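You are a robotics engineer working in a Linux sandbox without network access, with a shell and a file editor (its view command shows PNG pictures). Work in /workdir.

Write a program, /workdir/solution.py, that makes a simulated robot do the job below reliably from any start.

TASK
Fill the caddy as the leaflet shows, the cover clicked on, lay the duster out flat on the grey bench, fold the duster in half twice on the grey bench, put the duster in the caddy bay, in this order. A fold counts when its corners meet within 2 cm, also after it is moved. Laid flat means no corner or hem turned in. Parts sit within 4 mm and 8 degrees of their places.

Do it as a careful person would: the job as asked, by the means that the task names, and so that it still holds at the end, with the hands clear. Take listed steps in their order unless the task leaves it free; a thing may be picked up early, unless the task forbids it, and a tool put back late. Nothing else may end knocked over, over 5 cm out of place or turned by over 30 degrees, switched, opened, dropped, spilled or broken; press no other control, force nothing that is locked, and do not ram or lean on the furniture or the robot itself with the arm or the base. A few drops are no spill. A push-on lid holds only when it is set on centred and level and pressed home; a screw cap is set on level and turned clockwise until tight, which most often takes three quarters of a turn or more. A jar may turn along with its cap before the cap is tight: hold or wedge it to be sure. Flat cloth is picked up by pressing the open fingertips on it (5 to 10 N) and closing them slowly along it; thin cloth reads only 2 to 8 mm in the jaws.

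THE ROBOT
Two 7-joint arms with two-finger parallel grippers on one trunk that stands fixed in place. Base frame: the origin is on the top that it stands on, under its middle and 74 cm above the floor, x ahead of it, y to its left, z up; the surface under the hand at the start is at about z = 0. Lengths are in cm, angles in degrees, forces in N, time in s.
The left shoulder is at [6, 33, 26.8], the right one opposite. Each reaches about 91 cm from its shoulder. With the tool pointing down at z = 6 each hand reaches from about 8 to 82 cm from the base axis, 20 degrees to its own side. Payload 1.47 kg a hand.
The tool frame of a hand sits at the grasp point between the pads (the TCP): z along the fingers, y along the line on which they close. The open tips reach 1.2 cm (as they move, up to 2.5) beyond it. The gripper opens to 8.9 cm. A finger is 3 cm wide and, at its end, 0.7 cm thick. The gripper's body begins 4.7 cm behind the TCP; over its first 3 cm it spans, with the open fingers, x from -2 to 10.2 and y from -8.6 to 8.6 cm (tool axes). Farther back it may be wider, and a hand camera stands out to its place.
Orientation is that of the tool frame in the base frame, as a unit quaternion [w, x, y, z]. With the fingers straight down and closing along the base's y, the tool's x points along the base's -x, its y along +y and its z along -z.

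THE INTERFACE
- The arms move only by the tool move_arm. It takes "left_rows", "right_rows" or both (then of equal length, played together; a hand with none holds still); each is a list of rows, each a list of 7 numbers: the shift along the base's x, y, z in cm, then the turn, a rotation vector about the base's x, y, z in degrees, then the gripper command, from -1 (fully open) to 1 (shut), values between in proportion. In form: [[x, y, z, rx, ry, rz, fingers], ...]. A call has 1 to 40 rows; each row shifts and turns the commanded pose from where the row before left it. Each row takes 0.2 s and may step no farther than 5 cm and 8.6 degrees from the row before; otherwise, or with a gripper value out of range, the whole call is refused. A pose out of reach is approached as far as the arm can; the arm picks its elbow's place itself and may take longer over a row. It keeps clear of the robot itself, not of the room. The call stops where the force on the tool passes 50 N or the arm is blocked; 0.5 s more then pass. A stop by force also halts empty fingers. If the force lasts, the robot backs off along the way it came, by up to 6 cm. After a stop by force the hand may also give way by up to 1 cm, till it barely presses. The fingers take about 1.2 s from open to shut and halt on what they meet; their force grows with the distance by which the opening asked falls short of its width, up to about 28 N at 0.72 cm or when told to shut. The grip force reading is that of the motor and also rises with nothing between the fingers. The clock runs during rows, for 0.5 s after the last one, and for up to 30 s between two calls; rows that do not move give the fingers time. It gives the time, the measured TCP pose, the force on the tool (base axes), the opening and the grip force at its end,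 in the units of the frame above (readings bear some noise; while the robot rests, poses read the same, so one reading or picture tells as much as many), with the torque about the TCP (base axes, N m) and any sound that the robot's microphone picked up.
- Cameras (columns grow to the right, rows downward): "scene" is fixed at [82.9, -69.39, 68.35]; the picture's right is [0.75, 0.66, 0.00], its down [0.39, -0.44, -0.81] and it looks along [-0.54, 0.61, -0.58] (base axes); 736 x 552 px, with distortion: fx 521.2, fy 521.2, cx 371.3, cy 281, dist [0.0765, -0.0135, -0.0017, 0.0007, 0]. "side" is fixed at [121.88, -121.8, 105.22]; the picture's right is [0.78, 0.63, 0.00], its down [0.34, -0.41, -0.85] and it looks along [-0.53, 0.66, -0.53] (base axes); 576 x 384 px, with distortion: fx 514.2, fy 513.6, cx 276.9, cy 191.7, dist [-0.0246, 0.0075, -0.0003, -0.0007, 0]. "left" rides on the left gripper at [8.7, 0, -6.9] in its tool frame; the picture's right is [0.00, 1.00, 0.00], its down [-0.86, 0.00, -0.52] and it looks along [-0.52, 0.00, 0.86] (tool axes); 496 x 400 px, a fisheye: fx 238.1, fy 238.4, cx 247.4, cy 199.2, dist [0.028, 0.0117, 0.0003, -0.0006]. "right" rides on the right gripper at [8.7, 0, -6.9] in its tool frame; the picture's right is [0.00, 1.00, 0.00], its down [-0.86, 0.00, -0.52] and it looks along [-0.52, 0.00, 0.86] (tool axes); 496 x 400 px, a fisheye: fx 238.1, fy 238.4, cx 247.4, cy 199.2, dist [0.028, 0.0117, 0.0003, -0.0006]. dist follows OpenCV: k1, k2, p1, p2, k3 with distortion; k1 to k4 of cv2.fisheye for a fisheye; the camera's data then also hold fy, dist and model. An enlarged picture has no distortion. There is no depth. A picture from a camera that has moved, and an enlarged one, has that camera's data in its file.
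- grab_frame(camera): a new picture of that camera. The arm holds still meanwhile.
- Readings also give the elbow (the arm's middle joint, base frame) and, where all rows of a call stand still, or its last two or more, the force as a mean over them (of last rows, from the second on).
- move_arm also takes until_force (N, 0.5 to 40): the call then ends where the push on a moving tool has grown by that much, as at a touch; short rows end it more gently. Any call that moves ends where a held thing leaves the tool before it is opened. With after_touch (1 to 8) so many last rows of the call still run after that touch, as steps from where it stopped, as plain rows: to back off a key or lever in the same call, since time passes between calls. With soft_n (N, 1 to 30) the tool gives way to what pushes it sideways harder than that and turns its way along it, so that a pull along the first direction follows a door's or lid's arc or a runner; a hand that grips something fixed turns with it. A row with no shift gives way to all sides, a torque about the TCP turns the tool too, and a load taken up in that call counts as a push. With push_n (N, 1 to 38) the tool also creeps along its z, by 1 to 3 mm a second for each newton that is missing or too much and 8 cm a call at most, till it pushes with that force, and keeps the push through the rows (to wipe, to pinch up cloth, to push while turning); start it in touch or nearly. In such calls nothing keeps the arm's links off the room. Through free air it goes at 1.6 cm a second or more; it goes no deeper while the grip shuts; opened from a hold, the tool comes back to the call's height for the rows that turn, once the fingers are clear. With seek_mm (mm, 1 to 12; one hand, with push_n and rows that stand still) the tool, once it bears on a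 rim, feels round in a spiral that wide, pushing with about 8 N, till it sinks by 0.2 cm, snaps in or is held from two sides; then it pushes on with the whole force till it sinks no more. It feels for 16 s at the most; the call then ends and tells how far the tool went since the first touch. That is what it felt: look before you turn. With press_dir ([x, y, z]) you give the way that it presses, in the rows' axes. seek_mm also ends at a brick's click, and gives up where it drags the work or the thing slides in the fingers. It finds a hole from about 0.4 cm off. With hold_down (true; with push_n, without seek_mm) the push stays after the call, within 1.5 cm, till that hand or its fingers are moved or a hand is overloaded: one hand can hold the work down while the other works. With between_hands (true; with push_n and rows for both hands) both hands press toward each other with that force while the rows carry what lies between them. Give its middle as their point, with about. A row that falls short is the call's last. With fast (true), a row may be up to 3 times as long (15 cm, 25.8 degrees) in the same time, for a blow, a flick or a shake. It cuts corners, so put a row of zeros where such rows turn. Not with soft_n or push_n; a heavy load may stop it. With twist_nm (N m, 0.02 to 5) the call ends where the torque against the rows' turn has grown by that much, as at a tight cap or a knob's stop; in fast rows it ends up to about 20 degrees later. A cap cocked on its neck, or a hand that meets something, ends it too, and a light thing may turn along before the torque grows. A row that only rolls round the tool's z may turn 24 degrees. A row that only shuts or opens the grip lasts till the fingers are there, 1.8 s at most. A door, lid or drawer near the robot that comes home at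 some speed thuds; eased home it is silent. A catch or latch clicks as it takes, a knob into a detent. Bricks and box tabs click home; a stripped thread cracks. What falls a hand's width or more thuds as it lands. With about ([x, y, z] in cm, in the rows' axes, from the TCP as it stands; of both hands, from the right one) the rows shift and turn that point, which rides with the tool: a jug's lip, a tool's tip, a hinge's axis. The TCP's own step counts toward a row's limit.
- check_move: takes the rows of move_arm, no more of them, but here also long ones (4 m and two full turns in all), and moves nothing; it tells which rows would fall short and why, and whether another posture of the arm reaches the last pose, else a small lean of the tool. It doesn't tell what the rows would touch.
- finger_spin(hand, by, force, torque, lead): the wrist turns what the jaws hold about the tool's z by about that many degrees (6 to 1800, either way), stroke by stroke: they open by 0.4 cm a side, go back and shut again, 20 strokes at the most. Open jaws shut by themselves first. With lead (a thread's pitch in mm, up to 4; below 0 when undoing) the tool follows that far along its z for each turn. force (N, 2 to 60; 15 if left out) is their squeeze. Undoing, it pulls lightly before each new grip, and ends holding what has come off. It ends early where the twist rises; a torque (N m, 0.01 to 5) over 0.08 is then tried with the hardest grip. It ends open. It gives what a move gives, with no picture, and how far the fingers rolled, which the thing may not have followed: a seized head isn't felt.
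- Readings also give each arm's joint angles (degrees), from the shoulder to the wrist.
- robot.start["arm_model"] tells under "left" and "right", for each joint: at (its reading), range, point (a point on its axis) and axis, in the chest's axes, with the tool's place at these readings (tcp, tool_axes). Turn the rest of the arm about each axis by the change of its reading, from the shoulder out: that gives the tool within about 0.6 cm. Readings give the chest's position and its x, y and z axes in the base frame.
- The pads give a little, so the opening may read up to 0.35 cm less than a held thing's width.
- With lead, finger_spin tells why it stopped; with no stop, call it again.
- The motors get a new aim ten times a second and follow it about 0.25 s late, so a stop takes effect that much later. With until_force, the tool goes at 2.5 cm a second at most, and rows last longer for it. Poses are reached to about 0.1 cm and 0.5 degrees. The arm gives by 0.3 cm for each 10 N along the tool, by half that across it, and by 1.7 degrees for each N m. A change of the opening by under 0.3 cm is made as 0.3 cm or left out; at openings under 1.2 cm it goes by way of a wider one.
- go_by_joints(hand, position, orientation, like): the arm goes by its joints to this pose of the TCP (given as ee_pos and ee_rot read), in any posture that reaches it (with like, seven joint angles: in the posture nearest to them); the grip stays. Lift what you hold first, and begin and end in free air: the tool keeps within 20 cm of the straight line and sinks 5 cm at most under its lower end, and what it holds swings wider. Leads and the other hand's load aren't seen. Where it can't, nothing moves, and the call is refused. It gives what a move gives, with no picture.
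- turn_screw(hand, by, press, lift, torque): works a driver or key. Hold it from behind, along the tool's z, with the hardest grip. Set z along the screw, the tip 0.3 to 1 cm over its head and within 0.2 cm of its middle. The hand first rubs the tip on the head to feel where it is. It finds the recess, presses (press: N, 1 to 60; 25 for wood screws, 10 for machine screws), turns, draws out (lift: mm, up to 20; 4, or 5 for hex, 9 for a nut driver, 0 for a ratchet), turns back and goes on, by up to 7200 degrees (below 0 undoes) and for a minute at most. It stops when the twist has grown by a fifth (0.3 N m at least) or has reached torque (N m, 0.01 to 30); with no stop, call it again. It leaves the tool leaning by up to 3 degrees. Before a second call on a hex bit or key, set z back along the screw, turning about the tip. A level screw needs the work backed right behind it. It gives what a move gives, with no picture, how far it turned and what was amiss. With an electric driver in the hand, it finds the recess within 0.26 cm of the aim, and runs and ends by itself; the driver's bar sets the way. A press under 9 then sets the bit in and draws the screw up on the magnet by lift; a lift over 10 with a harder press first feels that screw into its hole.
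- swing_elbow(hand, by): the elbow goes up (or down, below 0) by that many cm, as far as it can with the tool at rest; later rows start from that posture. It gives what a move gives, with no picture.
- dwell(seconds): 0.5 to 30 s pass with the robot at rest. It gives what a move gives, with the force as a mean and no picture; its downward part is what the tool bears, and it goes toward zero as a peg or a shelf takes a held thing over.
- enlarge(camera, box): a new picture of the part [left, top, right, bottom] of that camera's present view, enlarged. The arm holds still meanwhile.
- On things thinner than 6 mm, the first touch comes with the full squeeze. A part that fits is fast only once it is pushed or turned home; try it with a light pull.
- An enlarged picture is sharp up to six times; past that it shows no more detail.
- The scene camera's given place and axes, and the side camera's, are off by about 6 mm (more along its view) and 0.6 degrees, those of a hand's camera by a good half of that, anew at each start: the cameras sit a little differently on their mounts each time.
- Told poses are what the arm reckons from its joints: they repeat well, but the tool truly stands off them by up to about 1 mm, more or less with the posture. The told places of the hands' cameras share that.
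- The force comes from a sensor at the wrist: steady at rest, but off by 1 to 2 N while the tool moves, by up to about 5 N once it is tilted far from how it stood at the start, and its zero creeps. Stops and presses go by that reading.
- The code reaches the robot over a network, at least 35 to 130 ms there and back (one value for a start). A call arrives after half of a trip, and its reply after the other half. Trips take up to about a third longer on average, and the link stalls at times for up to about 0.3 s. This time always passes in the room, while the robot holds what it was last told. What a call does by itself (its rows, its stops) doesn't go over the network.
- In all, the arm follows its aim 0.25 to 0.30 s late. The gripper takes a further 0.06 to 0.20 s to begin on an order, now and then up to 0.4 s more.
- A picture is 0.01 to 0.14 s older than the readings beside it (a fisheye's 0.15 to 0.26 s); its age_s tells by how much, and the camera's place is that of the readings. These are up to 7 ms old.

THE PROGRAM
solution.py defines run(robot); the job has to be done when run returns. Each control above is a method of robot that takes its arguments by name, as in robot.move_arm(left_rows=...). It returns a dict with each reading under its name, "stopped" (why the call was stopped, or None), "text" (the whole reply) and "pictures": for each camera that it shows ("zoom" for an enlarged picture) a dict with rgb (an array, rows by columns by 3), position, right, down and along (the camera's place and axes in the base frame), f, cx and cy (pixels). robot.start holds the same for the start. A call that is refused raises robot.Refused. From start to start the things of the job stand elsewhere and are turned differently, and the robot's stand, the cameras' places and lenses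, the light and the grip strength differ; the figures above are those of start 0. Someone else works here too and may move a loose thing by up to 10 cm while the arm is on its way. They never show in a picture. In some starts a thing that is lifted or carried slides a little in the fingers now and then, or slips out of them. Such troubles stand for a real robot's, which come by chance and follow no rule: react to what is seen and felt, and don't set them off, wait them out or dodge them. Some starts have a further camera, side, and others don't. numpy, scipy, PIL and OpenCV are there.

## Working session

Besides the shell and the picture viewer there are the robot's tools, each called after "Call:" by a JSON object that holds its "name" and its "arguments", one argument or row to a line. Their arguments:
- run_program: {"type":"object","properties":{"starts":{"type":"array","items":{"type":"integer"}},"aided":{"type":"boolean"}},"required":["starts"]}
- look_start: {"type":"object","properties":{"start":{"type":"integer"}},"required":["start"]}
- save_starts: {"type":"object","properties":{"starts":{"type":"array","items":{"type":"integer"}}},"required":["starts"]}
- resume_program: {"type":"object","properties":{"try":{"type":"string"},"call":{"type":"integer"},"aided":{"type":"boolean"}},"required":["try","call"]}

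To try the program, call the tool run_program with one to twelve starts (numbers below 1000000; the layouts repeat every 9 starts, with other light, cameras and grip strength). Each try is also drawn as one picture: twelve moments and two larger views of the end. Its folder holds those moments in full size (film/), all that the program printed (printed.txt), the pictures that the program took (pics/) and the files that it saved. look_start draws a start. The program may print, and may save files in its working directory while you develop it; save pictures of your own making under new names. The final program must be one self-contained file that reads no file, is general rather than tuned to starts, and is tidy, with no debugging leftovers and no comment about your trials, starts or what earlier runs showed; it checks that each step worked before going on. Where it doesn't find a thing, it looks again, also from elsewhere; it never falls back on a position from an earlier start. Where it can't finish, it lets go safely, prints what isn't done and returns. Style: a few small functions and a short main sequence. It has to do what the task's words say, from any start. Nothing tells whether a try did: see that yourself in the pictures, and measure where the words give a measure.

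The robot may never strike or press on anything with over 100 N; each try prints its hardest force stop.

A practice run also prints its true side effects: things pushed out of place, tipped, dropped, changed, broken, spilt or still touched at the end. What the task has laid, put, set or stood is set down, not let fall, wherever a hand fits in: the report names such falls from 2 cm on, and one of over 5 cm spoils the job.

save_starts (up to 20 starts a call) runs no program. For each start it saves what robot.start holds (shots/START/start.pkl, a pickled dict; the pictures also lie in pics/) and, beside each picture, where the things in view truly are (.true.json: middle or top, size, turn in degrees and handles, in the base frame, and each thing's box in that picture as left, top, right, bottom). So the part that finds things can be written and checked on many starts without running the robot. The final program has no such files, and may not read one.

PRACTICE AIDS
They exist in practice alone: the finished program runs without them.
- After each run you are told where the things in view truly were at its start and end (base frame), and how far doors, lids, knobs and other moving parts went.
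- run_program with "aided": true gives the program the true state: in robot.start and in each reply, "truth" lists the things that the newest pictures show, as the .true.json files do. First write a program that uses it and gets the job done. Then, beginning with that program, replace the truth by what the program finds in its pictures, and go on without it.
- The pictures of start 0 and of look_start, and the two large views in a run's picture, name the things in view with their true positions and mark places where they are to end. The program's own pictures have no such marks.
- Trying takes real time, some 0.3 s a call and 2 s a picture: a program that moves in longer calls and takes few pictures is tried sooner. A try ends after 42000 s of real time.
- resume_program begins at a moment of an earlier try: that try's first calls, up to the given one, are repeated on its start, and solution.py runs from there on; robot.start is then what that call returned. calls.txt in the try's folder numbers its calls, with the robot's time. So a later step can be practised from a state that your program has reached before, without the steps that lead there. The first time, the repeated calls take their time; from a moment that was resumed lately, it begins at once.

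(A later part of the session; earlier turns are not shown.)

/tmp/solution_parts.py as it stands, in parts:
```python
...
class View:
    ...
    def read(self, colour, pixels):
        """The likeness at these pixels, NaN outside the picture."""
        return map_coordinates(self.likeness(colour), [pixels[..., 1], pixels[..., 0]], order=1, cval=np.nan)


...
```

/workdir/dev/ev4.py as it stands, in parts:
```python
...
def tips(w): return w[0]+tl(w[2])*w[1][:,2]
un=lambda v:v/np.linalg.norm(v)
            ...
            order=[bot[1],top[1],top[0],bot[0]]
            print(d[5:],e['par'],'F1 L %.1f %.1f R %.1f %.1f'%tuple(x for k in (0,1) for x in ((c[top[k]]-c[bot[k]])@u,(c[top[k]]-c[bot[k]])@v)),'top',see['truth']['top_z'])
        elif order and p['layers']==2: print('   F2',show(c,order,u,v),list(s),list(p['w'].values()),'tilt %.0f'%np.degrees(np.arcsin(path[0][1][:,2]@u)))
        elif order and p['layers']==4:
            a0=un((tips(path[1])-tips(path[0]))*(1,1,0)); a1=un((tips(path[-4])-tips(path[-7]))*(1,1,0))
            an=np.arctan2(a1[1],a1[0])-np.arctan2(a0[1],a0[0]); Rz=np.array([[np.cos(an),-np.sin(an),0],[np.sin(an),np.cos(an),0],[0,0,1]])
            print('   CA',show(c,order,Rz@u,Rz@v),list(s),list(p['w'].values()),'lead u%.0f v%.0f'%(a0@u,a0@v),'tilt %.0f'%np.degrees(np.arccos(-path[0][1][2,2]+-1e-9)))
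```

Call:
{"name": "run_program", "arguments": {
  "starts": [81,82,83,84,85,86,87,88,89,90,91,92],
  "aided": true
}}

```text
start 81: the program ran to its end; ended at 916 s after 447 calls; force stops 0; side effects: none; picture: runs/050_start81/film.png
truly, at the start (base frame, cm): pump bottle middle [33.5, -36.5, 6.6], turned 111.0 degrees; slim black marker middle [29.2, -25.3, 6.9], turned 111.0 degrees; slim orange marker middle [31.2, -30.4, 6.9], turned 111.0 degrees; red eraser middle [39.7, -24.6, 2.5], turned 111.0 degrees; pump cover middle [43.2, -33.9, 2.6], turned 111.0 degrees; duster middle [27.4, 2.8, 2.0], its own corners [[36.1, 7.5, 0.3], [35.7, -2.5, 0.4], [17.6, -3.1, 0.3], [26.1, 14.9, 0.6]], 29% lying open; grey bench top [12.6, -2.0, 0.0], turned -90.0 degrees; caddy bay top [37.6, 39.0, 0.6], turned 90.0 degrees; cleaning caddy middle [37.6, 35.0, 2.0], turned 90.0 degrees; small parts board middle [36.4, -30.1, 1.9], turned 111.0 degrees
truly, at the end (base frame, cm): pump bottle middle [31.0, 25.1, 6.3], turned 106.0 degrees; slim black marker middle [36.6, 22.8, 6.2], turned 118.0 degrees; slim orange marker middle [36.5, 27.1, 6.2], turned -116.0 degrees; red eraser middle [43.3, 25.1, 2.2], turned -179.0 degrees; pump cover middle [31.0, 25.1, 10.8], turned 100.0 degrees; duster middle [38.3, 39.7, 2.4], its own corners [[31.8, 45.5, 2.8], [32.3, 46.8, 2.0], [32.1, 46.2, 1.5], [31.2, 45.5, 0.9]], 21% lying open; grey bench top [12.6, -2.0, 0.0], turned -90.0 degrees; caddy bay top [37.7, 39.1, 0.6], turned 90.0 degrees; cleaning caddy middle [37.7, 35.1, 2.0], turned 90.0 degrees; board eraser middle [68.0, 64.6, 25.9], turned 0.0 degrees
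Setback (placing the orange marker): it slipped out of the fingers
Setback (folding and stowing the duster): no safe way for the arms
Setback (folding and stowing the duster): the pinch missed the cloth
Setback (folding and stowing the duster): no safe way for the arms

start 82: the program ran to its end; ended at 879 s after 423 calls; force stops 0; side effects: none; picture: runs/050_start82/film.png
truly, at the start (base frame, cm): pump bottle middle [30.6, -30.1, 6.6], turned 98.0 degrees; slim black marker middle [28.9, -18.2, 6.9], turned 98.0 degrees; slim orange marker middle [29.7, -23.7, 6.9], turned 98.0 degrees; red eraser middle [39.3, -19.8, 2.5], turned 98.0 degrees; pump cover middle [40.6, -29.8, 2.6], turned 98.0 degrees; duster middle [27.4, 2.8, 2.0], its own corners [[36.1, 7.5, 0.3], [35.7, -2.5, 0.4], [17.6, -3.1, 0.3], [26.1, 14.9, 0.6]], 29% lying open; grey bench top [12.6, -2.0, 0.0], turned -90.0 degrees; caddy bay top [37.6, 39.0, 0.6], turned 90.0 degrees; small parts board middle [34.8, -24.5, 1.9], turned 98.0 degrees; cleaning caddy middle [37.6, 35.0, 2.0], turned 90.0 degrees
truly, at the end (base frame, cm): pump bottle middle [30.8, 25.0, 6.3], turned 130.0 degrees; slim black marker middle [36.4, 22.7, 6.2], turned 110.0 degrees; slim orange marker middle [36.4, 27.1, 6.2], turned 107.0 degrees; red eraser middle [43.2, 25.1, 2.2], turned 0.0 degrees; pump cover middle [30.8, 25.0, 10.8], turned 102.0 degrees; duster middle [37.4, 40.1, 2.2], its own corners [[43.6, 48.1, 1.2], [43.4, 45.9, 2.5], [44.7, 45.5, 2.1], [45.3, 44.9, 1.4]], 26% lying open; grey bench top [12.6, -2.0, 0.0], turned -90.0 degrees; caddy bay top [37.6, 39.0, 0.6], turned 90.0 degrees; cleaning caddy middle [37.6, 35.0, 2.0], turned 90.0 degrees; board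 eraser middle [68.0, 64.6, 25.9], turned 0.0 degrees

start 83: the program ran to its end; ended at 962 s after 445 calls; force stops 0; side effects: none; picture: runs/050_start83/film.png
truly, at the start (base frame, cm): pump bottle middle [6.8, -17.0, 6.6], turned 52.0 degrees; slim black marker middle [14.2, -7.5, 6.9], turned 52.0 degrees; slim orange marker middle [10.8, -11.9, 6.9], turned 52.0 degrees; red eraser middle [20.2, -16.1, 2.5], turned 52.0 degrees; pump cover middle [14.0, -23.9, 2.6], turned 52.0 degrees; duster middle [28.4, 10.9, 2.0], its own corners [[37.9, 8.1, 0.3], [30.5, 1.3, 0.4], [17.4, 13.6, 0.3], [36.1, 20.4, 0.6]], 29% lying open; grey bench top [14.6, 18.0, 0.0], turned -135.0 degrees; caddy bay top [61.2, 29.3, 0.6], turned 45.0 degrees; cleaning caddy middle [58.4, 26.5, 2.0], turned 45.0 degrees; small parts board middle [13.8, -16.1, 1.9], turned 52.0 degrees
truly, at the end (base frame, cm): pump bottle middle [46.4, 24.3, 6.3], turned 50.0 degrees; slim black marker middle [48.8, 18.7, 6.2], turned 63.0 degrees; slim orange marker middle [51.9, 21.7, 6.2], turned 64.0 degrees; red eraser middle [55.2, 15.6, 2.2], turned -45.0 degrees; pump cover middle [46.4, 24.3, 10.8], turned 61.0 degrees; duster middle [61.9, 28.5, 2.6], its own corners [[60.7, 19.1, 2.0], [61.6, 19.4, 1.6], [60.7, 20.0, 0.9], [61.8, 20.0, 3.1]], 23% lying open; grey bench top [14.6, 18.0, 0.0], turned -135.0 degrees; caddy bay top [61.2, 29.4, 0.6], turned 45.0 degrees; cleaning caddy middle [58.4, 26.5, 2.0], turned 45.0 degrees; board eraser middle [100.8, 25.9, 25.9], turned -45.0 degrees
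Setback (folding and stowing the duster): no safe way for the arms

start 84: the program ran to its end; ended at 1041 s after 462 calls; force stops 0; side effects: none; picture: runs/050_start84/film.png
truly, at the start (base frame, cm): pump bottle middle [8.9, -11.6, 6.6], turned 19.0 degrees; slim black marker middle [20.2, -7.6, 6.9], turned 19.0 degrees; slim orange marker middle [15.0, -9.4, 6.9], turned 19.0 degrees; red eraser middle [20.7, -18.1, 2.5], turned 19.0 degrees; pump cover middle [11.2, -21.4, 2.6], turned 19.0 degrees; duster middle [28.4, 10.9, 2.0], its own corners [[37.9, 8.1, 0.3], [30.5, 1.3, 0.4], [17.4, 13.6, 0.3], [36.1, 20.4, 0.6]], 29% lying open; grey bench top [14.6, 18.0, 0.0], turned -135.0 degrees; caddy bay top [61.2, 29.3, 0.6], turned 45.0 degrees; cleaning caddy middle [58.4, 26.5, 2.0], turned 45.0 degrees; small parts board middle [15.2, -14.7, 1.9], turned 19.0 degrees
truly, at the end (base frame, cm): pump bottle middle [46.6, 24.1, 6.3], turned 29.0 degrees; slim black marker middle [49.0, 18.5, 6.2], turned -49.0 degrees; slim orange marker middle [52.0, 21.6, 6.2], turned 14.0 degrees; red eraser middle [55.4, 15.4, 2.2], turned -44.0 degrees; pump cover middle [46.6, 24.1, 10.8], turned 37.0 degrees; duster middle [62.2, 28.7, 2.6], its own corners [[61.8, 19.9, 2.2], [61.0, 19.3, 1.4], [60.6, 19.4, 0.9], [62.9, 20.9, 3.0]], 21% lying open; grey bench top [14.6, 18.0, 0.0], turned -135.0 degrees; caddy bay top [61.3, 29.2, 0.6], turned 45.0 degrees; cleaning caddy middle [58.5, 26.4, 2.0], turned 45.0 degrees; board eraser middle [100.8, 25.9, 25.9], turned -45.0 degrees
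Setback (folding and stowing the duster): no safe way for the arms

start 85: the program ran to its end; ended at 933 s after 460 calls; force stops 0; side effects: none; picture: runs/050_start85/film.png
truly, at the start (base frame, cm): pump bottle middle [30.5, -35.4, 6.6], turned 86.0 degrees; slim black marker middle [31.3, -23.5, 6.9], turned 86.0 degrees; slim orange marker middle [30.9, -28.9, 6.9], turned 86.0 degrees; red eraser middle [41.1, -27.1, 2.5], turned 86.0 degrees; pump cover middle [40.4, -37.1, 2.6], turned 86.0 degrees; duster middle [27.4, 2.8, 2.0], its own corners [[36.1, 7.5, 0.3], [35.7, -2.5, 0.4], [17.6, -3.1, 0.3], [26.1, 14.9, 0.6]], 29% lying open; grey bench top [12.6, -2.0, 0.0], turned -90.0 degrees; caddy bay top [37.6, 39.0, 0.6], turned 90.0 degrees; small parts board middle [35.8, -30.8, 1.9], turned 86.0 degrees; cleaning caddy middle [37.6, 35.0, 2.0], turned 90.0 degrees
truly, at the end (base frame, cm): pump bottle middle [30.9, 25.0, 6.3], turned 104.0 degrees; slim black marker middle [36.6, 22.7, 6.2], turned 110.0 degrees; slim orange marker middle [36.5, 27.1, 6.2], turned 94.0 degrees; red eraser middle [43.4, 25.1, 2.2], turned 0.0 degrees; pump cover middle [30.9, 25.0, 10.8], turned 108.0 degrees; duster middle [36.9, 38.8, 2.0], its own corners [[43.5, 32.8, 3.1], [42.4, 31.0, 2.2], [43.2, 31.8, 1.1], [44.2, 34.7, 0.9]], 27% lying open; grey bench top [12.6, -2.0, 0.0], turned -90.0 degrees; caddy bay top [37.7, 39.0, 0.6], turned 90.0 degrees; board eraser middle [68.0, 64.6, 25.9], turned 0.0 degrees; cleaning caddy middle [37.7, 35.0, 2.0], turned 90.0 degrees
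Setback (placing the cover): the cover has moved

start 86: the program ran to its end; ended at 883 s after 424 calls; force stops 0; side effects: none; picture: runs/050_start86/film.png
truly, at the start (base frame, cm): pump bottle middle [32.1, -33.4, 6.6], turned 84.0 degrees; slim black marker middle [33.4, -21.5, 6.9], turned 84.0 degrees; slim orange marker middle [32.8, -26.9, 6.9], turned 84.0 degrees; red eraser middle [43.0, -25.5, 2.5], turned 84.0 degrees; pump cover middle [41.9, -35.4, 2.6], turned 84.0 degrees; duster middle [27.4, 2.8, 2.0], its own corners [[36.1, 7.5, 0.3], [35.7, -2.5, 0.4], [17.6, -3.1, 0.3], [26.1, 14.9, 0.6]], 29% lying open; grey bench top [12.6, -2.0, 0.0], turned -90.0 degrees; caddy bay top [37.6, 39.0, 0.6], turned 90.0 degrees; small parts board middle [37.6, -29.0, 1.9], turned 84.0 degrees; cleaning caddy middle [37.6, 35.0, 2.0], turned 90.0 degrees
truly, at the end (base frame, cm): pump bottle middle [30.8, 24.9, 6.3], turned 109.0 degrees; slim black marker middle [36.3, 22.6, 6.2], turned 104.0 degrees; slim orange marker middle [36.4, 26.9, 6.2], turned 92.0 degrees; red eraser middle [43.1, 24.9, 2.2], turned -1.0 degrees; pump cover middle [30.8, 24.9, 10.8], turned 92.0 degrees; duster middle [37.1, 39.9, 2.3], its own corners [[43.5, 45.2, 2.7], [44.7, 45.0, 2.1], [44.6, 44.7, 1.5], [44.2, 45.9, 0.9]], 23% lying open; grey bench top [12.6, -2.0, 0.0], turned -90.0 degrees; caddy bay top [37.6, 38.9, 0.6], turned 90.0 degrees; cleaning caddy middle [37.6, 34.9, 2.0], turned 90.0 degrees; board eraser middle [68.0, 64.6, 25.9], turned 0.0 degrees

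start 87: the program ran to its end; ended at 962 s after 461 calls; force stops 0; side effects: none; picture: runs/050_start87/film.png
truly, at the start (base frame, cm): pump bottle middle [31.4, -32.9, 6.6], turned 83.0 degrees; slim black marker middle [32.9, -21.0, 6.9], turned 83.0 degrees; slim orange marker middle [32.2, -26.5, 6.9], turned 83.0 degrees; red eraser middle [42.5, -25.3, 2.5], turned 83.0 degrees; pump cover middle [41.2, -35.2, 2.6], turned 83.0 degrees; duster middle [27.4, 2.8, 2.0], its own corners [[36.1, 7.5, 0.3], [35.7, -2.5, 0.4], [17.6, -3.1, 0.3], [26.1, 14.9, 0.6]], 29% lying open; grey bench top [12.6, -2.0, 0.0], turned -90.0 degrees; caddy bay top [37.6, 39.0, 0.6], turned 90.0 degrees; small parts board middle [37.0, -28.6, 1.9], turned 83.0 degrees; cleaning caddy middle [37.6, 35.0, 2.0], turned 90.0 degrees
truly, at the end (base frame, cm): pump bottle middle [30.4, 25.1, 6.3], turned 118.0 degrees; slim black marker middle [36.0, 22.7, 6.2], turned 101.0 degrees; slim orange marker middle [36.0, 27.0, 6.2], turned 94.0 degrees; red eraser middle [42.8, 25.0, 2.2], turned -1.0 degrees; pump cover middle [30.4, 25.1, 10.8], turned 106.0 degrees; duster middle [38.6, 39.3, 2.3], its own corners [[46.2, 43.9, 0.9], [45.0, 45.3, 2.6], [46.3, 44.8, 2.1], [46.2, 44.4, 1.5]], 23% lying open; grey bench top [12.6, -2.0, 0.0], turned -90.0 degrees; caddy bay top [37.4, 39.0, 0.6], turned 89.0 degrees; board eraser middle [68.0, 64.6, 25.9], turned 0.0 degrees; cleaning caddy middle [37.3, 35.0, 2.0], turned 89.0 degrees
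Setback (placing the cover): the cover has moved

start 88: the program ran to its end; ended at 933 s after 434 calls; force stops 0; side effects: none; picture: runs/050_start88/film.png
truly, at the start (base frame, cm): pump bottle middle [32.2, -34.4, 6.6], turned 109.0 degrees; slim black marker middle [28.4, -23.0, 6.9], turned 109.0 degrees; slim orange marker middle [30.2, -28.2, 6.9], turned 109.0 degrees; red eraser middle [38.8, -22.7, 2.5], turned 109.0 degrees; pump cover middle [42.0, -32.2, 2.6], turned 109.0 degrees; duster middle [27.4, 2.8, 2.0], its own corners [[36.1, 7.5, 0.3], [35.7, -2.5, 0.4], [17.6, -3.1, 0.3], [26.1, 14.9, 0.6]], 29% lying open; grey bench top [12.6, -2.0, 0.0], turned -90.0 degrees; caddy bay top [37.6, 39.0, 0.6], turned 90.0 degrees; small parts board middle [35.4, -28.1, 1.9], turned 109.0 degrees; cleaning caddy middle [37.6, 35.0, 2.0], turned 90.0 degrees
truly, at the end (base frame, cm): pump bottle middle [30.7, 25.5, 6.3], turned 95.0 degrees; slim black marker middle [36.4, 23.2, 6.2], turned 104.0 degrees; slim orange marker middle [36.4, 27.5, 6.2], turned 99.0 degrees; red eraser middle [43.1, 25.5, 2.2], turned 0.0 degrees; pump cover middle [30.7, 25.5, 10.8], turned 93.0 degrees; duster middle [37.4, 39.1, 2.2], its own corners [[44.1, 44.9, 2.7], [45.5, 44.7, 2.0], [45.6, 44.0, 1.2], [44.3, 44.3, 0.9]], 24% lying open; grey bench top [12.6, -2.0, 0.0], turned -90.0 degrees; caddy bay top [37.6, 39.5, 0.6], turned 90.0 degrees; cleaning caddy middle [37.6, 35.5, 2.0], turned 90.0 degrees; board eraser middle [68.0, 64.6, 25.9], turned 0.0 degrees

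start 89: the program ran to its end; ended at 1029 s after 455 calls; force stops 0; side effects: none; picture: runs/050_start89/film.png
truly, at the start (base frame, cm): pump bottle middle [30.0, -21.3, 6.6], turned 84.0 degrees; slim black marker middle [31.3, -9.4, 6.9], turned 84.0 degrees; slim orange marker middle [30.7, -14.8, 6.9], turned 84.0 degrees; red eraser middle [40.9, -13.4, 2.5], turned 84.0 degrees; pump cover middle [39.8, -23.4, 2.6], turned 84.0 degrees; duster middle [27.4, 12.8, 2.0], its own corners [[36.1, 17.5, 0.3], [35.7, 7.5, 0.4], [17.6, 6.9, 0.3], [26.1, 24.9, 0.6]], 29% lying open; grey bench top [12.6, 8.0, 0.0], turned -90.0 degrees; caddy bay top [37.6, 49.0, 0.6], turned 90.0 degrees; cleaning caddy middle [37.6, 45.0, 2.0], turned 90.0 degrees; small parts board middle [35.5, -16.9, 1.9], turned 84.0 degrees
truly, at the end (base frame, cm): pump bottle middle [30.8, 35.1, 6.3], turned 80.0 degrees; slim black marker middle [36.4, 32.8, 6.2], turned 16.0 degrees; slim orange marker middle [36.4, 37.2, 6.2], turned 94.0 degrees; red eraser middle [43.3, 35.2, 2.2], turned 0.0 degrees; pump cover middle [30.8, 35.1, 10.8], turned 75.0 degrees; duster middle [36.7, 47.3, 2.0], its own corners [[43.7, 53.3, 2.5], [44.9, 52.1, 2.2], [44.5, 52.3, 1.4], [44.3, 53.1, 0.9]], 26% lying open; grey bench top [12.6, 8.0, 0.0], turned -90.0 degrees; caddy bay top [37.6, 49.1, 0.6], turned 90.0 degrees; cleaning caddy middle [37.6, 45.1, 2.0], turned 90.0 degrees; board eraser middle [68.0, 74.6, 25.9], turned 0.0 degrees
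Setback (folding and stowing the duster): no safe way for the arms
Setback (folding and stowing the duster): no safe way for the arms

start 90: the program ran to its end; ended at 871 s after 427 calls; force stops 0; side effects: none; picture: runs/050_start90/film.png
truly, at the start (base frame, cm): pump bottle middle [33.5, -36.5, 6.6], turned 111.0 degrees; slim black marker middle [29.2, -25.3, 6.9], turned 111.0 degrees; slim orange marker middle [31.2, -30.4, 6.9], turned 111.0 degrees; red eraser middle [39.7, -24.5, 2.5], turned 111.0 degrees; pump cover middle [43.2, -33.9, 2.6], turned 111.0 degrees; duster middle [27.4, 2.8, 2.0], its own corners [[36.1, 7.5, 0.3], [35.7, -2.5, 0.4], [17.6, -3.1, 0.3], [26.1, 14.9, 0.6]], 29% lying open; grey bench top [12.6, -2.0, 0.0], turned -90.0 degrees; caddy bay top [37.6, 39.0, 0.6], turned 90.0 degrees; small parts board middle [36.4, -30.1, 1.9], turned 111.0 degrees; cleaning caddy middle [37.6, 35.0, 2.0], turned 90.0 degrees
truly, at the end (base frame, cm): pump bottle middle [30.4, 25.3, 6.3], turned 123.0 degrees; slim black marker middle [36.0, 22.9, 6.2], turned 102.0 degrees; slim orange marker middle [36.0, 27.2, 6.2], turned 115.0 degrees; red eraser middle [42.7, 25.2, 2.2], turned 179.0 degrees; pump cover middle [30.4, 25.3, 10.8], turned 111.0 degrees; duster middle [38.9, 38.6, 2.4], its own corners [[46.1, 43.1, 2.7], [46.5, 42.3, 2.7], [46.8, 42.6, 2.3], [45.4, 43.7, 3.2]], 22% lying open; grey bench top [12.6, -2.0, 0.0], turned -90.0 degrees; caddy bay top [37.4, 39.2, 0.6], turned 89.0 degrees; cleaning caddy middle [37.3, 35.2, 2.0], turned 89.0 degrees; board eraser middle [68.0, 64.6, 25.9], turned 0.0 degrees

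start 91: the program ran to its end; ended at 1503 s after 719 calls; force stops 0; side effects: none; picture: runs/050_start91/film.png
truly, at the start (base frame, cm): pump bottle middle [30.6, -30.1, 6.6], turned 98.0 degrees; slim black marker middle [28.9, -18.2, 6.9], turned 98.0 degrees; slim orange marker middle [29.7, -23.7, 6.9], turned 98.0 degrees; red eraser middle [39.3, -19.8, 2.5], turned 98.0 degrees; pump cover middle [40.6, -29.8, 2.6], turned 98.0 degrees; duster middle [27.4, 2.8, 2.0], its own corners [[36.1, 7.5, 0.3], [35.7, -2.5, 0.4], [17.6, -3.1, 0.3], [26.1, 14.9, 0.6]], 29% lying open; grey bench top [12.6, -2.0, 0.0], turned -90.0 degrees; caddy bay top [37.6, 39.0, 0.6], turned 90.0 degrees; small parts board middle [34.8, -24.5, 1.9], turned 98.0 degrees; cleaning caddy middle [37.6, 35.0, 2.0], turned 90.0 degrees
truly, at the end (base frame, cm): pump bottle middle [30.7, 25.0, 6.3], turned 103.0 degrees; slim black marker middle [36.3, 22.7, 6.2], turned 102.0 degrees; slim orange marker middle [36.3, 27.0, 6.2], turned 111.0 degrees; red eraser middle [43.1, 25.1, 2.2], turned 0.0 degrees; pump cover middle [30.7, 25.0, 10.8], turned 114.0 degrees; duster middle [38.0, 38.3, 2.2], its own corners [[44.9, 42.8, 2.9], [46.1, 42.7, 2.2], [46.4, 42.7, 1.6], [45.8, 43.3, 0.9]], 24% lying open; grey bench top [12.6, -2.0, 0.0], turned -90.0 degrees; caddy bay top [37.5, 39.0, 0.6], turned 90.0 degrees; cleaning caddy middle [37.5, 35.0, 2.0], turned 90.0 degrees; board eraser middle [68.0, 64.6, 25.9], turned 0.0 degrees
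Not done: folding and stowing the duster

start 92: the program ran to its end; ended at 1005 s after 450 calls; force stops 0; side effects: none; picture: runs/050_start92/film.png
truly, at the start (base frame, cm): pump bottle middle [6.8, -17.0, 6.6], turned 52.0 degrees; slim black marker middle [14.2, -7.5, 6.9], turned 52.0 degrees; slim orange marker middle [10.8, -11.9, 6.9], turned 52.0 degrees; red eraser middle [20.2, -16.1, 2.5], turned 52.0 degrees; pump cover middle [14.0, -23.9, 2.6], turned 52.0 degrees; duster middle [28.4, 10.9, 2.0], its own corners [[37.9, 8.1, 0.3], [30.5, 1.3, 0.4], [17.4, 13.6, 0.3], [36.1, 20.4, 0.6]], 29% lying open; grey bench top [14.6, 18.0, 0.0], turned -135.0 degrees; caddy bay top [61.2, 29.3, 0.6], turned 45.0 degrees; cleaning caddy middle [58.4, 26.5, 2.0], turned 45.0 degrees; small parts board middle [13.8, -16.1, 1.9], turned 52.0 degrees
truly, at the end (base frame, cm): pump bottle middle [46.6, 23.9, 6.3], turned 46.0 degrees; slim black marker middle [49.0, 18.3, 6.2], turned 96.0 degrees; slim orange marker middle [52.0, 21.4, 6.2], turned 37.0 degrees; red eraser middle [55.4, 15.0, 2.2], turned -45.0 degrees; pump cover middle [46.6, 23.9, 10.8], turned 42.0 degrees; duster middle [60.6, 28.7, 2.3], its own corners [[58.7, 20.0, 2.1], [58.3, 19.9, 1.5], [58.9, 19.4, 0.9], [59.8, 19.6, 2.8]], 23% lying open; grey bench top [14.6, 18.0, 0.0], turned -135.0 degrees; caddy bay top [61.4, 29.0, 0.6], turned 45.0 degrees; cleaning caddy middle [58.5, 26.1, 2.0], turned 45.0 degrees; board eraser middle [100.8, 25.9, 25.9], turned -45.0 degrees
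```

```bash
cd /workdir && python3 - <<'E'
s=open('dev/ev4.py').read()
s=s.replace("""'top',see['truth']['top_z'])""","""'top',see['truth']['top_z'],'| before smoothing',*([] if not e.get('mid') else ['%.1f'%((np.array(e['mid']['own_corners'])[top[k]]-np.array(e['mid']['own_corners'])[bot[k]])@u) for k in (0,1)]))""").replace("e['par'],","*e['par'].values(),")
s=s.replace("a1=un((tips(path[-4])-tips(path[-7]))*(1,1,0))","a1=un((tips(path[-5])-tips(path[-7]))*(1,1,0))")
s=s.replace("""'tilt %.0f'%np.degrees(np.arccos(-path[0][1][2,2]+-1e-9)))""","""'tilt %.0f'%np.degrees(np.arccos(-path[0][1][2,2]+-1e-9)),e['par'].get('SMOOTH'),'top',see['truth']['top_z']); u,v=Rz@u,Rz@v""")
open('dev/ev4.py','w').write(s)
E
python3 dev/ev4.py '050*'
```

```text
050_start81 1.5 3 press F1 L 0.1 1.0 R -1.3 0.8 top 2.1 | before smoothing -0.5 -1.6
   F2 -1.3, 0.7,0.9| -0.6, 1.1,1.2|  0.1,-0.2,2.0| max 1.7 ['right'] [0.84] tilt 0
   CA  0.8,-0.8,1.5|  1.0,-1.4,2.0|  0.6,-0.0,2.8| max 1.7 ['left'] [1.59] lead u0 v1 tilt 12 3 top 5.7
050_start82 1.5 6 press F1 L 0.3 1.6 R -0.5 0.5 top 2.8 | before smoothing -0.6 -1.7
   F2 -0.6, 0.5,1.0|  0.0, 0.1,1.4| -0.0,-0.2,2.0| max 0.9 ['left'] [1.08] tilt 0
   CA  2.4,-2.1,1.5|  1.9,-1.8,2.1|  1.3,-0.7,2.4| max 3.2 ['left'] [1.92] lead u1 v0 tilt 0 3 top 5.2
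   CA -2.7, 1.8,1.4| -2.2, 1.2,2.1| -1.8,-0.1,2.5| max 3.2 ['left'] [2.33] lead u-1 v-0 tilt 0 6 top 4.9
   CA  3.2,-1.7,1.4|  2.6,-1.1,2.1|  2.2, 0.2,2.5| max 3.6 ['left'] [2.28] lead u1 v0 tilt 0 3 top 4.6
050_start83 2.3 3 air F1 L -3.0 1.2 R -2.8 0.6 top 3.2 | before smoothing -2.9 -3.0
   F2 -2.8, 0.6,0.8| -0.0, 0.7,1.4|  0.2,-0.2,2.2| max 3.1 ['left'] [1.16] tilt 0
   CA  0.6, 0.1,1.5| -0.2,-0.1,3.4| -0.9, 1.1,4.0| max 1.7 ['left'] [1.83] lead u-0 v1 tilt 0 3 top 4.3
   CA -0.4, 0.3,1.9|  0.1, 0.6,3.7|  0.8,-1.1,4.3| max 1.8 ['left'] [1.92] lead u0 v-1 tilt 0 3 top 4.3
   CA -1.1, 0.1,1.6| -0.6,-0.7,2.0| -0.8, 0.7,3.1| max 1.4 ['left'] [1.96] lead u1 v0 tilt 0 6 top 5.6
050_start84 2.3 6 air F1 L -1.6 1.1 R -2.5 0.5 top 3.2 | before smoothing -2.0 -3.2
   F2 -2.5, 0.5,0.7|  1.5,-1.5,2.5| -1.6,-4.8,6.6| max 5.4 ['left'] [1.04] tilt 0
   CA  1.3,-0.2,1.5| -1.1, 1.3,3.4|  0.5, 1.1,4.4| max 2.9 ['left'] [1.91] lead u1 v0 tilt 0 6 top 4.7
   CA -0.4,-0.8,2.1|  0.6,-2.1,3.2| -0.1,-2.8,4.4| max 2.8 ['left'] [1.84] lead u0 v-1 tilt 0 6 top 5.0
   CA -0.4, 0.2,1.4| -0.5, 1.2,2.2| -0.6, 2.7,3.0| max 2.7 ['left'] [1.8] lead u1 v0 tilt 0 3 top 5.8
050_start85 2.3 3 air F1 L 0.3 1.2 R -0.5 0.1 top 2.3 | before smoothing -0.4 -1.7
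   F2 -0.4, 0.1,0.9| -0.5, 0.7,1.4| -0.1,-0.6,2.1| max 1.4 ['right'] [0.85] tilt 0
   CA  0.1,-2.6,1.1|  0.3,-3.0,1.9| -0.6,-1.4,2.9| max 3.0 ['left'] [1.68] lead u0 v1 tilt 0 6 top 5.3
   CA -0.2, 0.1,1.5| -0.4, 0.7,2.0| -0.2,-0.9,2.8| max 1.6 ['left'] [1.75] lead u-1 v-0 tilt 0 3 top 4.9
   CA  0.8,-3.0,1.1|  1.6,-3.8,2.2|  0.6,-1.9,3.1| max 4.1 ['left'] [1.73] lead u0 v1 tilt 0 6 top 4.8
050_start86 2.3 6 air F1 L -0.2 1.1 R -0.7 0.1 top 2.4 | before smoothing -1.0 -1.7
   F2 -0.8, 0.1,0.9| -0.9, 0.7,1.4| -0.2,-0.3,2.2| max 1.2 ['right'] [0.96] tilt 0
   CA  1.4,-0.8,1.5|  1.5,-1.4,2.0|  1.3,-0.6,2.6| max 2.1 ['left'] [1.68] lead u1 v-0 tilt 12 6 top 5.6
   CA  0.2, 2.0,2.0|  0.3, 2.2,2.6|  0.7, 0.7,3.4| max 2.2 ['left'] [1.75] lead u-0 v-1 tilt 0 3 top 4.9
   CA  1.2,-0.4,1.5|  0.9,-0.5,2.1|  0.7, 0.7,2.7| max 1.3 ['left'] [2.15] lead u1 v0 tilt 12 3 top 5.7
050_start87 1.5 3 press F1 L 0.9 1.5 R 0.1 0.4 top 3.0 | before smoothing -0.4 -0.6
   F2  0.0, 0.5,0.9|  0.0, 0.7,1.4| -0.6, 0.5,2.0| max 0.8 ['right'] [0.92] tilt 0
   CA -0.2,-0.6,1.5| -0.4,-0.9,2.0| -0.3,-0.1,2.6| max 1.0 ['left'] [1.8] lead u1 v0 tilt 0 3 top 5.3
   CA  0.1, 0.7,1.4|  0.2, 1.0,2.0|  0.7,-0.2,2.6| max 1.3 ['left'] [2.48] lead u-1 v-0 tilt 0 6 top 5.0
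   CA -0.5,-0.0,1.5| -0.9,-0.1,2.1| -1.4, 1.2,2.6| max 1.8 ['left'] [2.4] lead u-0 v1 tilt 0 3 top 5.0
050_start88 1.5 3 press F1 L 0.0 1.8 R -0.7 0.8 top 3.1 | before smoothing -0.3 -2.1
   F2 -0.7, 0.8,0.8| -0.6, 0.7,1.4| -0.6,-4.8,4.9| max 5.6 ['right'] [0.85] tilt 0
   CA -0.3,-3.6,0.9| -0.8,-3.4,1.3| -1.2, 0.2,5.3| max 3.9 ['left'] [1.87] lead u1 v-0 tilt 0 3 top 6.5
   CA -0.9, 1.7,1.0| -0.1, 1.3,1.7| -0.9, 0.9,2.8| max 1.9 ['left'] [1.73] lead u0 v-1 tilt 0 3 top 5.8
   CA  0.2,-1.3,1.2| -0.4,-1.2,2.0| -0.6, 0.2,2.7| max 1.7 ['left'] [1.9] lead u0 v1 tilt 0 6 top 5.1
050_start89 1.5 6 press F1 L -0.0 1.7 R -1.3 0.5 top 2.6 | before smoothing -0.7 -3.0
   F2 -1.1, 0.6,0.8| -0.5, 0.0,1.3| -0.0,-0.3,1.9| max 1.4 ['left'] [0.82] tilt 0
   CA  1.1,-0.1,1.5|  0.8, 0.8,2.2| -0.3, 1.7,2.6| max 2.3 ['left'] [1.75] lead u0 v1 tilt 0 6 top 4.6
   CA -1.6, 1.0,1.3| -1.5, 0.9,2.1| -1.0,-0.3,2.8| max 1.9 ['left'] [1.88] lead u-1 v-0 tilt 0 6 top 5.1
   CA  0.7,-0.3,1.4|  0.9,-0.8,2.2| -0.1, 0.6,2.5| max 1.7 ['left'] [1.82] lead u0 v1 tilt 0 6 top 5.2
050_start90 1.5 3 press F1 L -0.1 1.8 R -1.0 0.3 top 2.9 | before smoothing -1.5 -1.7
   F2 -1.0, 0.3,1.1| -0.7,-0.2,1.6| -0.2, 0.1,2.3| max 1.0 ['right'] [0.96] tilt 0
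   CA  0.7,-0.1,1.6|  0.4, 0.1,2.2|  0.4, 0.3,2.9| max 0.7 ['left'] [1.77] lead u1 v0 tilt 0 3 top 5.3
   CA -0.7, 0.2,1.6| -0.6, 0.1,2.2| -0.3,-0.5,2.9| max 0.8 ['left'] [2.28] lead u-1 v-0 tilt 0 6 top 5.4
   CA  0.3, 0.3,2.7| -0.5, 0.7,2.7| -1.0, 1.5,3.2| max 1.8 ['left'] [1.95] lead u0 v1 tilt 0 6 top 5.4
050_start91 2.3 6 air F1 L -1.3 1.5 R -0.8 0.9 top 3.0 | before smoothing -1.3 -2.0
   F2 -0.8, 0.9,0.9|  0.1,-0.1,1.6| -0.4, 0.0,2.1| max 1.3 ['left'] [0.84] tilt 0
   CA  0.7,-1.3,1.5|  0.0,-0.4,2.4|  1.3,-1.0,2.6| max 1.6 ['left'] [1.76] lead u1 v0 tilt 0 6 top 4.9
050_start92 1.5 3 press F1 L -0.6 1.3 R -1.1 0.5 top 2.5 | before smoothing -1.8 -3.3
   F2 -1.2, 0.4,1.0| -1.0, 0.2,1.5| -0.2, 0.1,2.3| max 1.3 ['left'] [1.01] tilt 0
   CA  0.4,-0.3,1.6| -0.2, 0.4,2.2| -0.8, 0.3,2.9| max 1.4 ['left'] [1.84] lead u1 v-0 tilt 0 3 top 4.9
   CA -0.6, 0.2,1.5| -0.4,-0.2,2.1|  0.7,-0.6,2.8| max 1.5 ['left'] [2.28] lead u-1 v0 tilt 0 6 top 4.8
   CA  0.8,-0.1,1.5|  0.6, 0.2,2.1| -0.4, 0.8,2.8| max 1.5 ['left'] [2.28] lead u1 v-0 tilt 0 6 top 4.9
```

```bash
cd /workdir && for s in 81 82 83 84 85 86 87 88 89 90 91 92; do echo -n "$s: "; grep -E "FOLD1|PAR|SEE|PRINT Setback \(fold|BOX" runs/050_start$s/log.txt | awk '/FOLD1/{exit} {print}' | tail -n +3 | sed -E 's/\[\[.*\]\]//; s/\[[0-9]+ #[0-9]+\] //; s/SEE open ([0-9.]+) top ([0-9.]+) +d \[ ?([0-9.]+).*/\1 t\2 d\3/; s/BOX +stray /s/; s/PAR (.)[a-z]* /| \1/; s/PRINT Setback [^:]*:/!/' | paste -sd' '; done
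```

```text
81: | a3 ! no safe way for the arms 0.29 t6.4 d10. s12.4 | p3 0.79 t3.4 d19.6 s2.1 | a6 1.00 t0.8 d29. s0.5
82: | a6 0.85 t3.2 d18.8 s2.0 | p3 1.00 t0.9 d29.4 s0.4
83: | a6 0.52 t3.9 d8.1 s9.2 | p3 0.93 t2.3 d23. s2.3 | a6 1.00 t0.8 d29.1 s0.4
84: | a6 ! no safe way for the arms 0.29 t6.4 d10. s12.5 | a6 0.63 t3.5 d11.2 s4.7 | p6 0.98 t2.1 d24. s3.6 | p6 1.00 t0.7 d29.6 s0.5
85: | a3 0.81 t3.4 d18.7 s2.5 | a6 0.99 t0.9 d29. s0.4
86: | a6 0.77 t3.5 d18.2 s2.5 | p6 1.00 t0.7 d29.5 s0.5
87: | p3 0.81 t3.6 d18.1 s1.9 | a6 1.00 t0.6 d29.2 s0.5
88: | p3 0.75 t3.8 d21. s2.5 | a3 1.00 t0.8 d29. s0.4
89: | p6 ! no safe way for the arms 0.29 t6.4 d10. s11.7 | p6 ! no safe way for the arms 0.29 t6.4 d10. s13.1 | a3 0.81 t3.6 d17.6 s2.6 | a6 0.99 t0.9 d28.8 s0.5
90: | a6 0.85 t3.5 d17.9 s2.3 | p3 1.00 t0.8 d29.1 s0.5
91: | a3 0.79 t3.3 d17.7 s1.8 | p3 0.79 t2.2 d18. s1.6 | a3 0.79 t2.3 d17.1 s0.6 | a3 0.76 t2.6 d16. s0.5 | a6 0.74 t2.3 d14.5 s0.6 | p6 0.73 t1.8 d14.4 s1.1 | a3 0.72 t2.7 d13.8 s0.7 | p3 0.69 t2.8 d12.9 s0.7 | a3 0.68 t2.2 d8.7 s0.6 | a6 1.00 t0.8 d29.2 s0.4
92: | p6 0.55 t4.4 d5.4 s1.9 | a3 0.87 t2.7 d22.9 s1.5 | p6 1.00 t0.6 d29.2 s0.5
```

```bash
cd /workdir; cat dev/e21.py; cat > /tmp/v1.py <<'E'
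import pickle,numpy as np,cv2,sys,re
ims=[]
for s,tag,k in ((84,'SHELVE',0),(88,'SHELVE',0),(82,'SHELVE',1),(85,'SHELVE',1)):
    D=pickle.load(open(f'runs/050_start{s}/views.pkl','rb'))
    log=open(f'runs/050_start{s}/log.txt').read()
    n=int(re.findall(r'#(\d+)\] '+tag,log)[k])
    vs=[v for v in D if v['n']<=n][-3:]
    for v in vs:
        im=v['pic']['rgb']; m=(im[...,0].astype(int)-im[...,2]>50)&(im[...,1].astype(int)-im[...,2]>40); ys,xs=np.nonzero(m); H=im.shape[0]; r=H//4
        cy,cx=np.clip(int(np.median(ys)),r,H-r),np.clip(int(np.median(xs)),r,H-r)
        ims.append(cv2.resize(im[cy-r:cy+r,cx-r:cx+r],(300,300)))
cv2.imwrite('/tmp/m.png',np.vstack([np.hstack(ims[k:k+6]) for k in range(0,12,6)])[:,:,::-1])
E
python3 /tmp/v1.py
```

```text
def run(robot):
    r=Rig(robot); L=r.log; r.log=lambda *a,**k:[print('   >',l[:260]) for l in r.now['text'].split('\n') if not l.startswith(('t:','left_','right_','chest','hardest','head pan','stops so','left joints','right joints'))]
    import io,contextlib
    def st(tag):
        with contextlib.redirect_stdout(io.StringIO()): c=r.cloth()
        print(tag,r.now['left_grip_width'],r.now['left_ee_pos'][2],end=''); rel(c)
    def go(ways,**k):
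        for wy in ways:
            for _ in range(3):
                r.move(left=wy,**k)
                if not r.now['stopped']: break
    h='left'; ctr=np.array([41.2,4.7]); m=np.array(M,float); w=W
    R0=Z(-90) if M[0] else Z(0)
    def pose(xy,z,roll=0):
        R=lean(m,roll)*R0; return (np.r_[xy,z]-R.apply([0,0,2.45]),R)
    p=ctr+m*(7.3-A-w/2)
    r.move(left=[(*pose(p,12),cmd(w)),pose(p,3.2)])
    jaws(r,[h],[w]*7+list(np.linspace(w,1.5,12)[1:])+[0,0,0],w,{h:m*KEEP},10,'pinch')
    if r.now['stopped']: jaws(r,[h],list(np.linspace(r.now['left_grip_width'],1.5,10))+[0,0,0],w,{h:m*0},10,'pinch')
    r.zoom((*ctr,2),36); st('pinch')
    q=p-m*BACK
    go([pose(r.p(h)[:2],5),pose(q-m*11,16)],step=1.5); r.zoom((*(q-m*11),9),40); st('hang')
    go([pose(q-m*10,11.5,0),pose(q-m*7,8.5,ROLL*.5),pose(q-m*3,4.5,ROLL),pose(q,ZREL,ROLL)],step=1.2,turn=4); r.zoom((*(q-m*4),2),36); st('laid')
    r.move(left=(None,None,cmd(5.5)),n=5)
    go([(r.p(h)+[*(m*ROLL/8),10],)],step=1.5); r.zoom((*(q-m*4),2),36); st('free')
```

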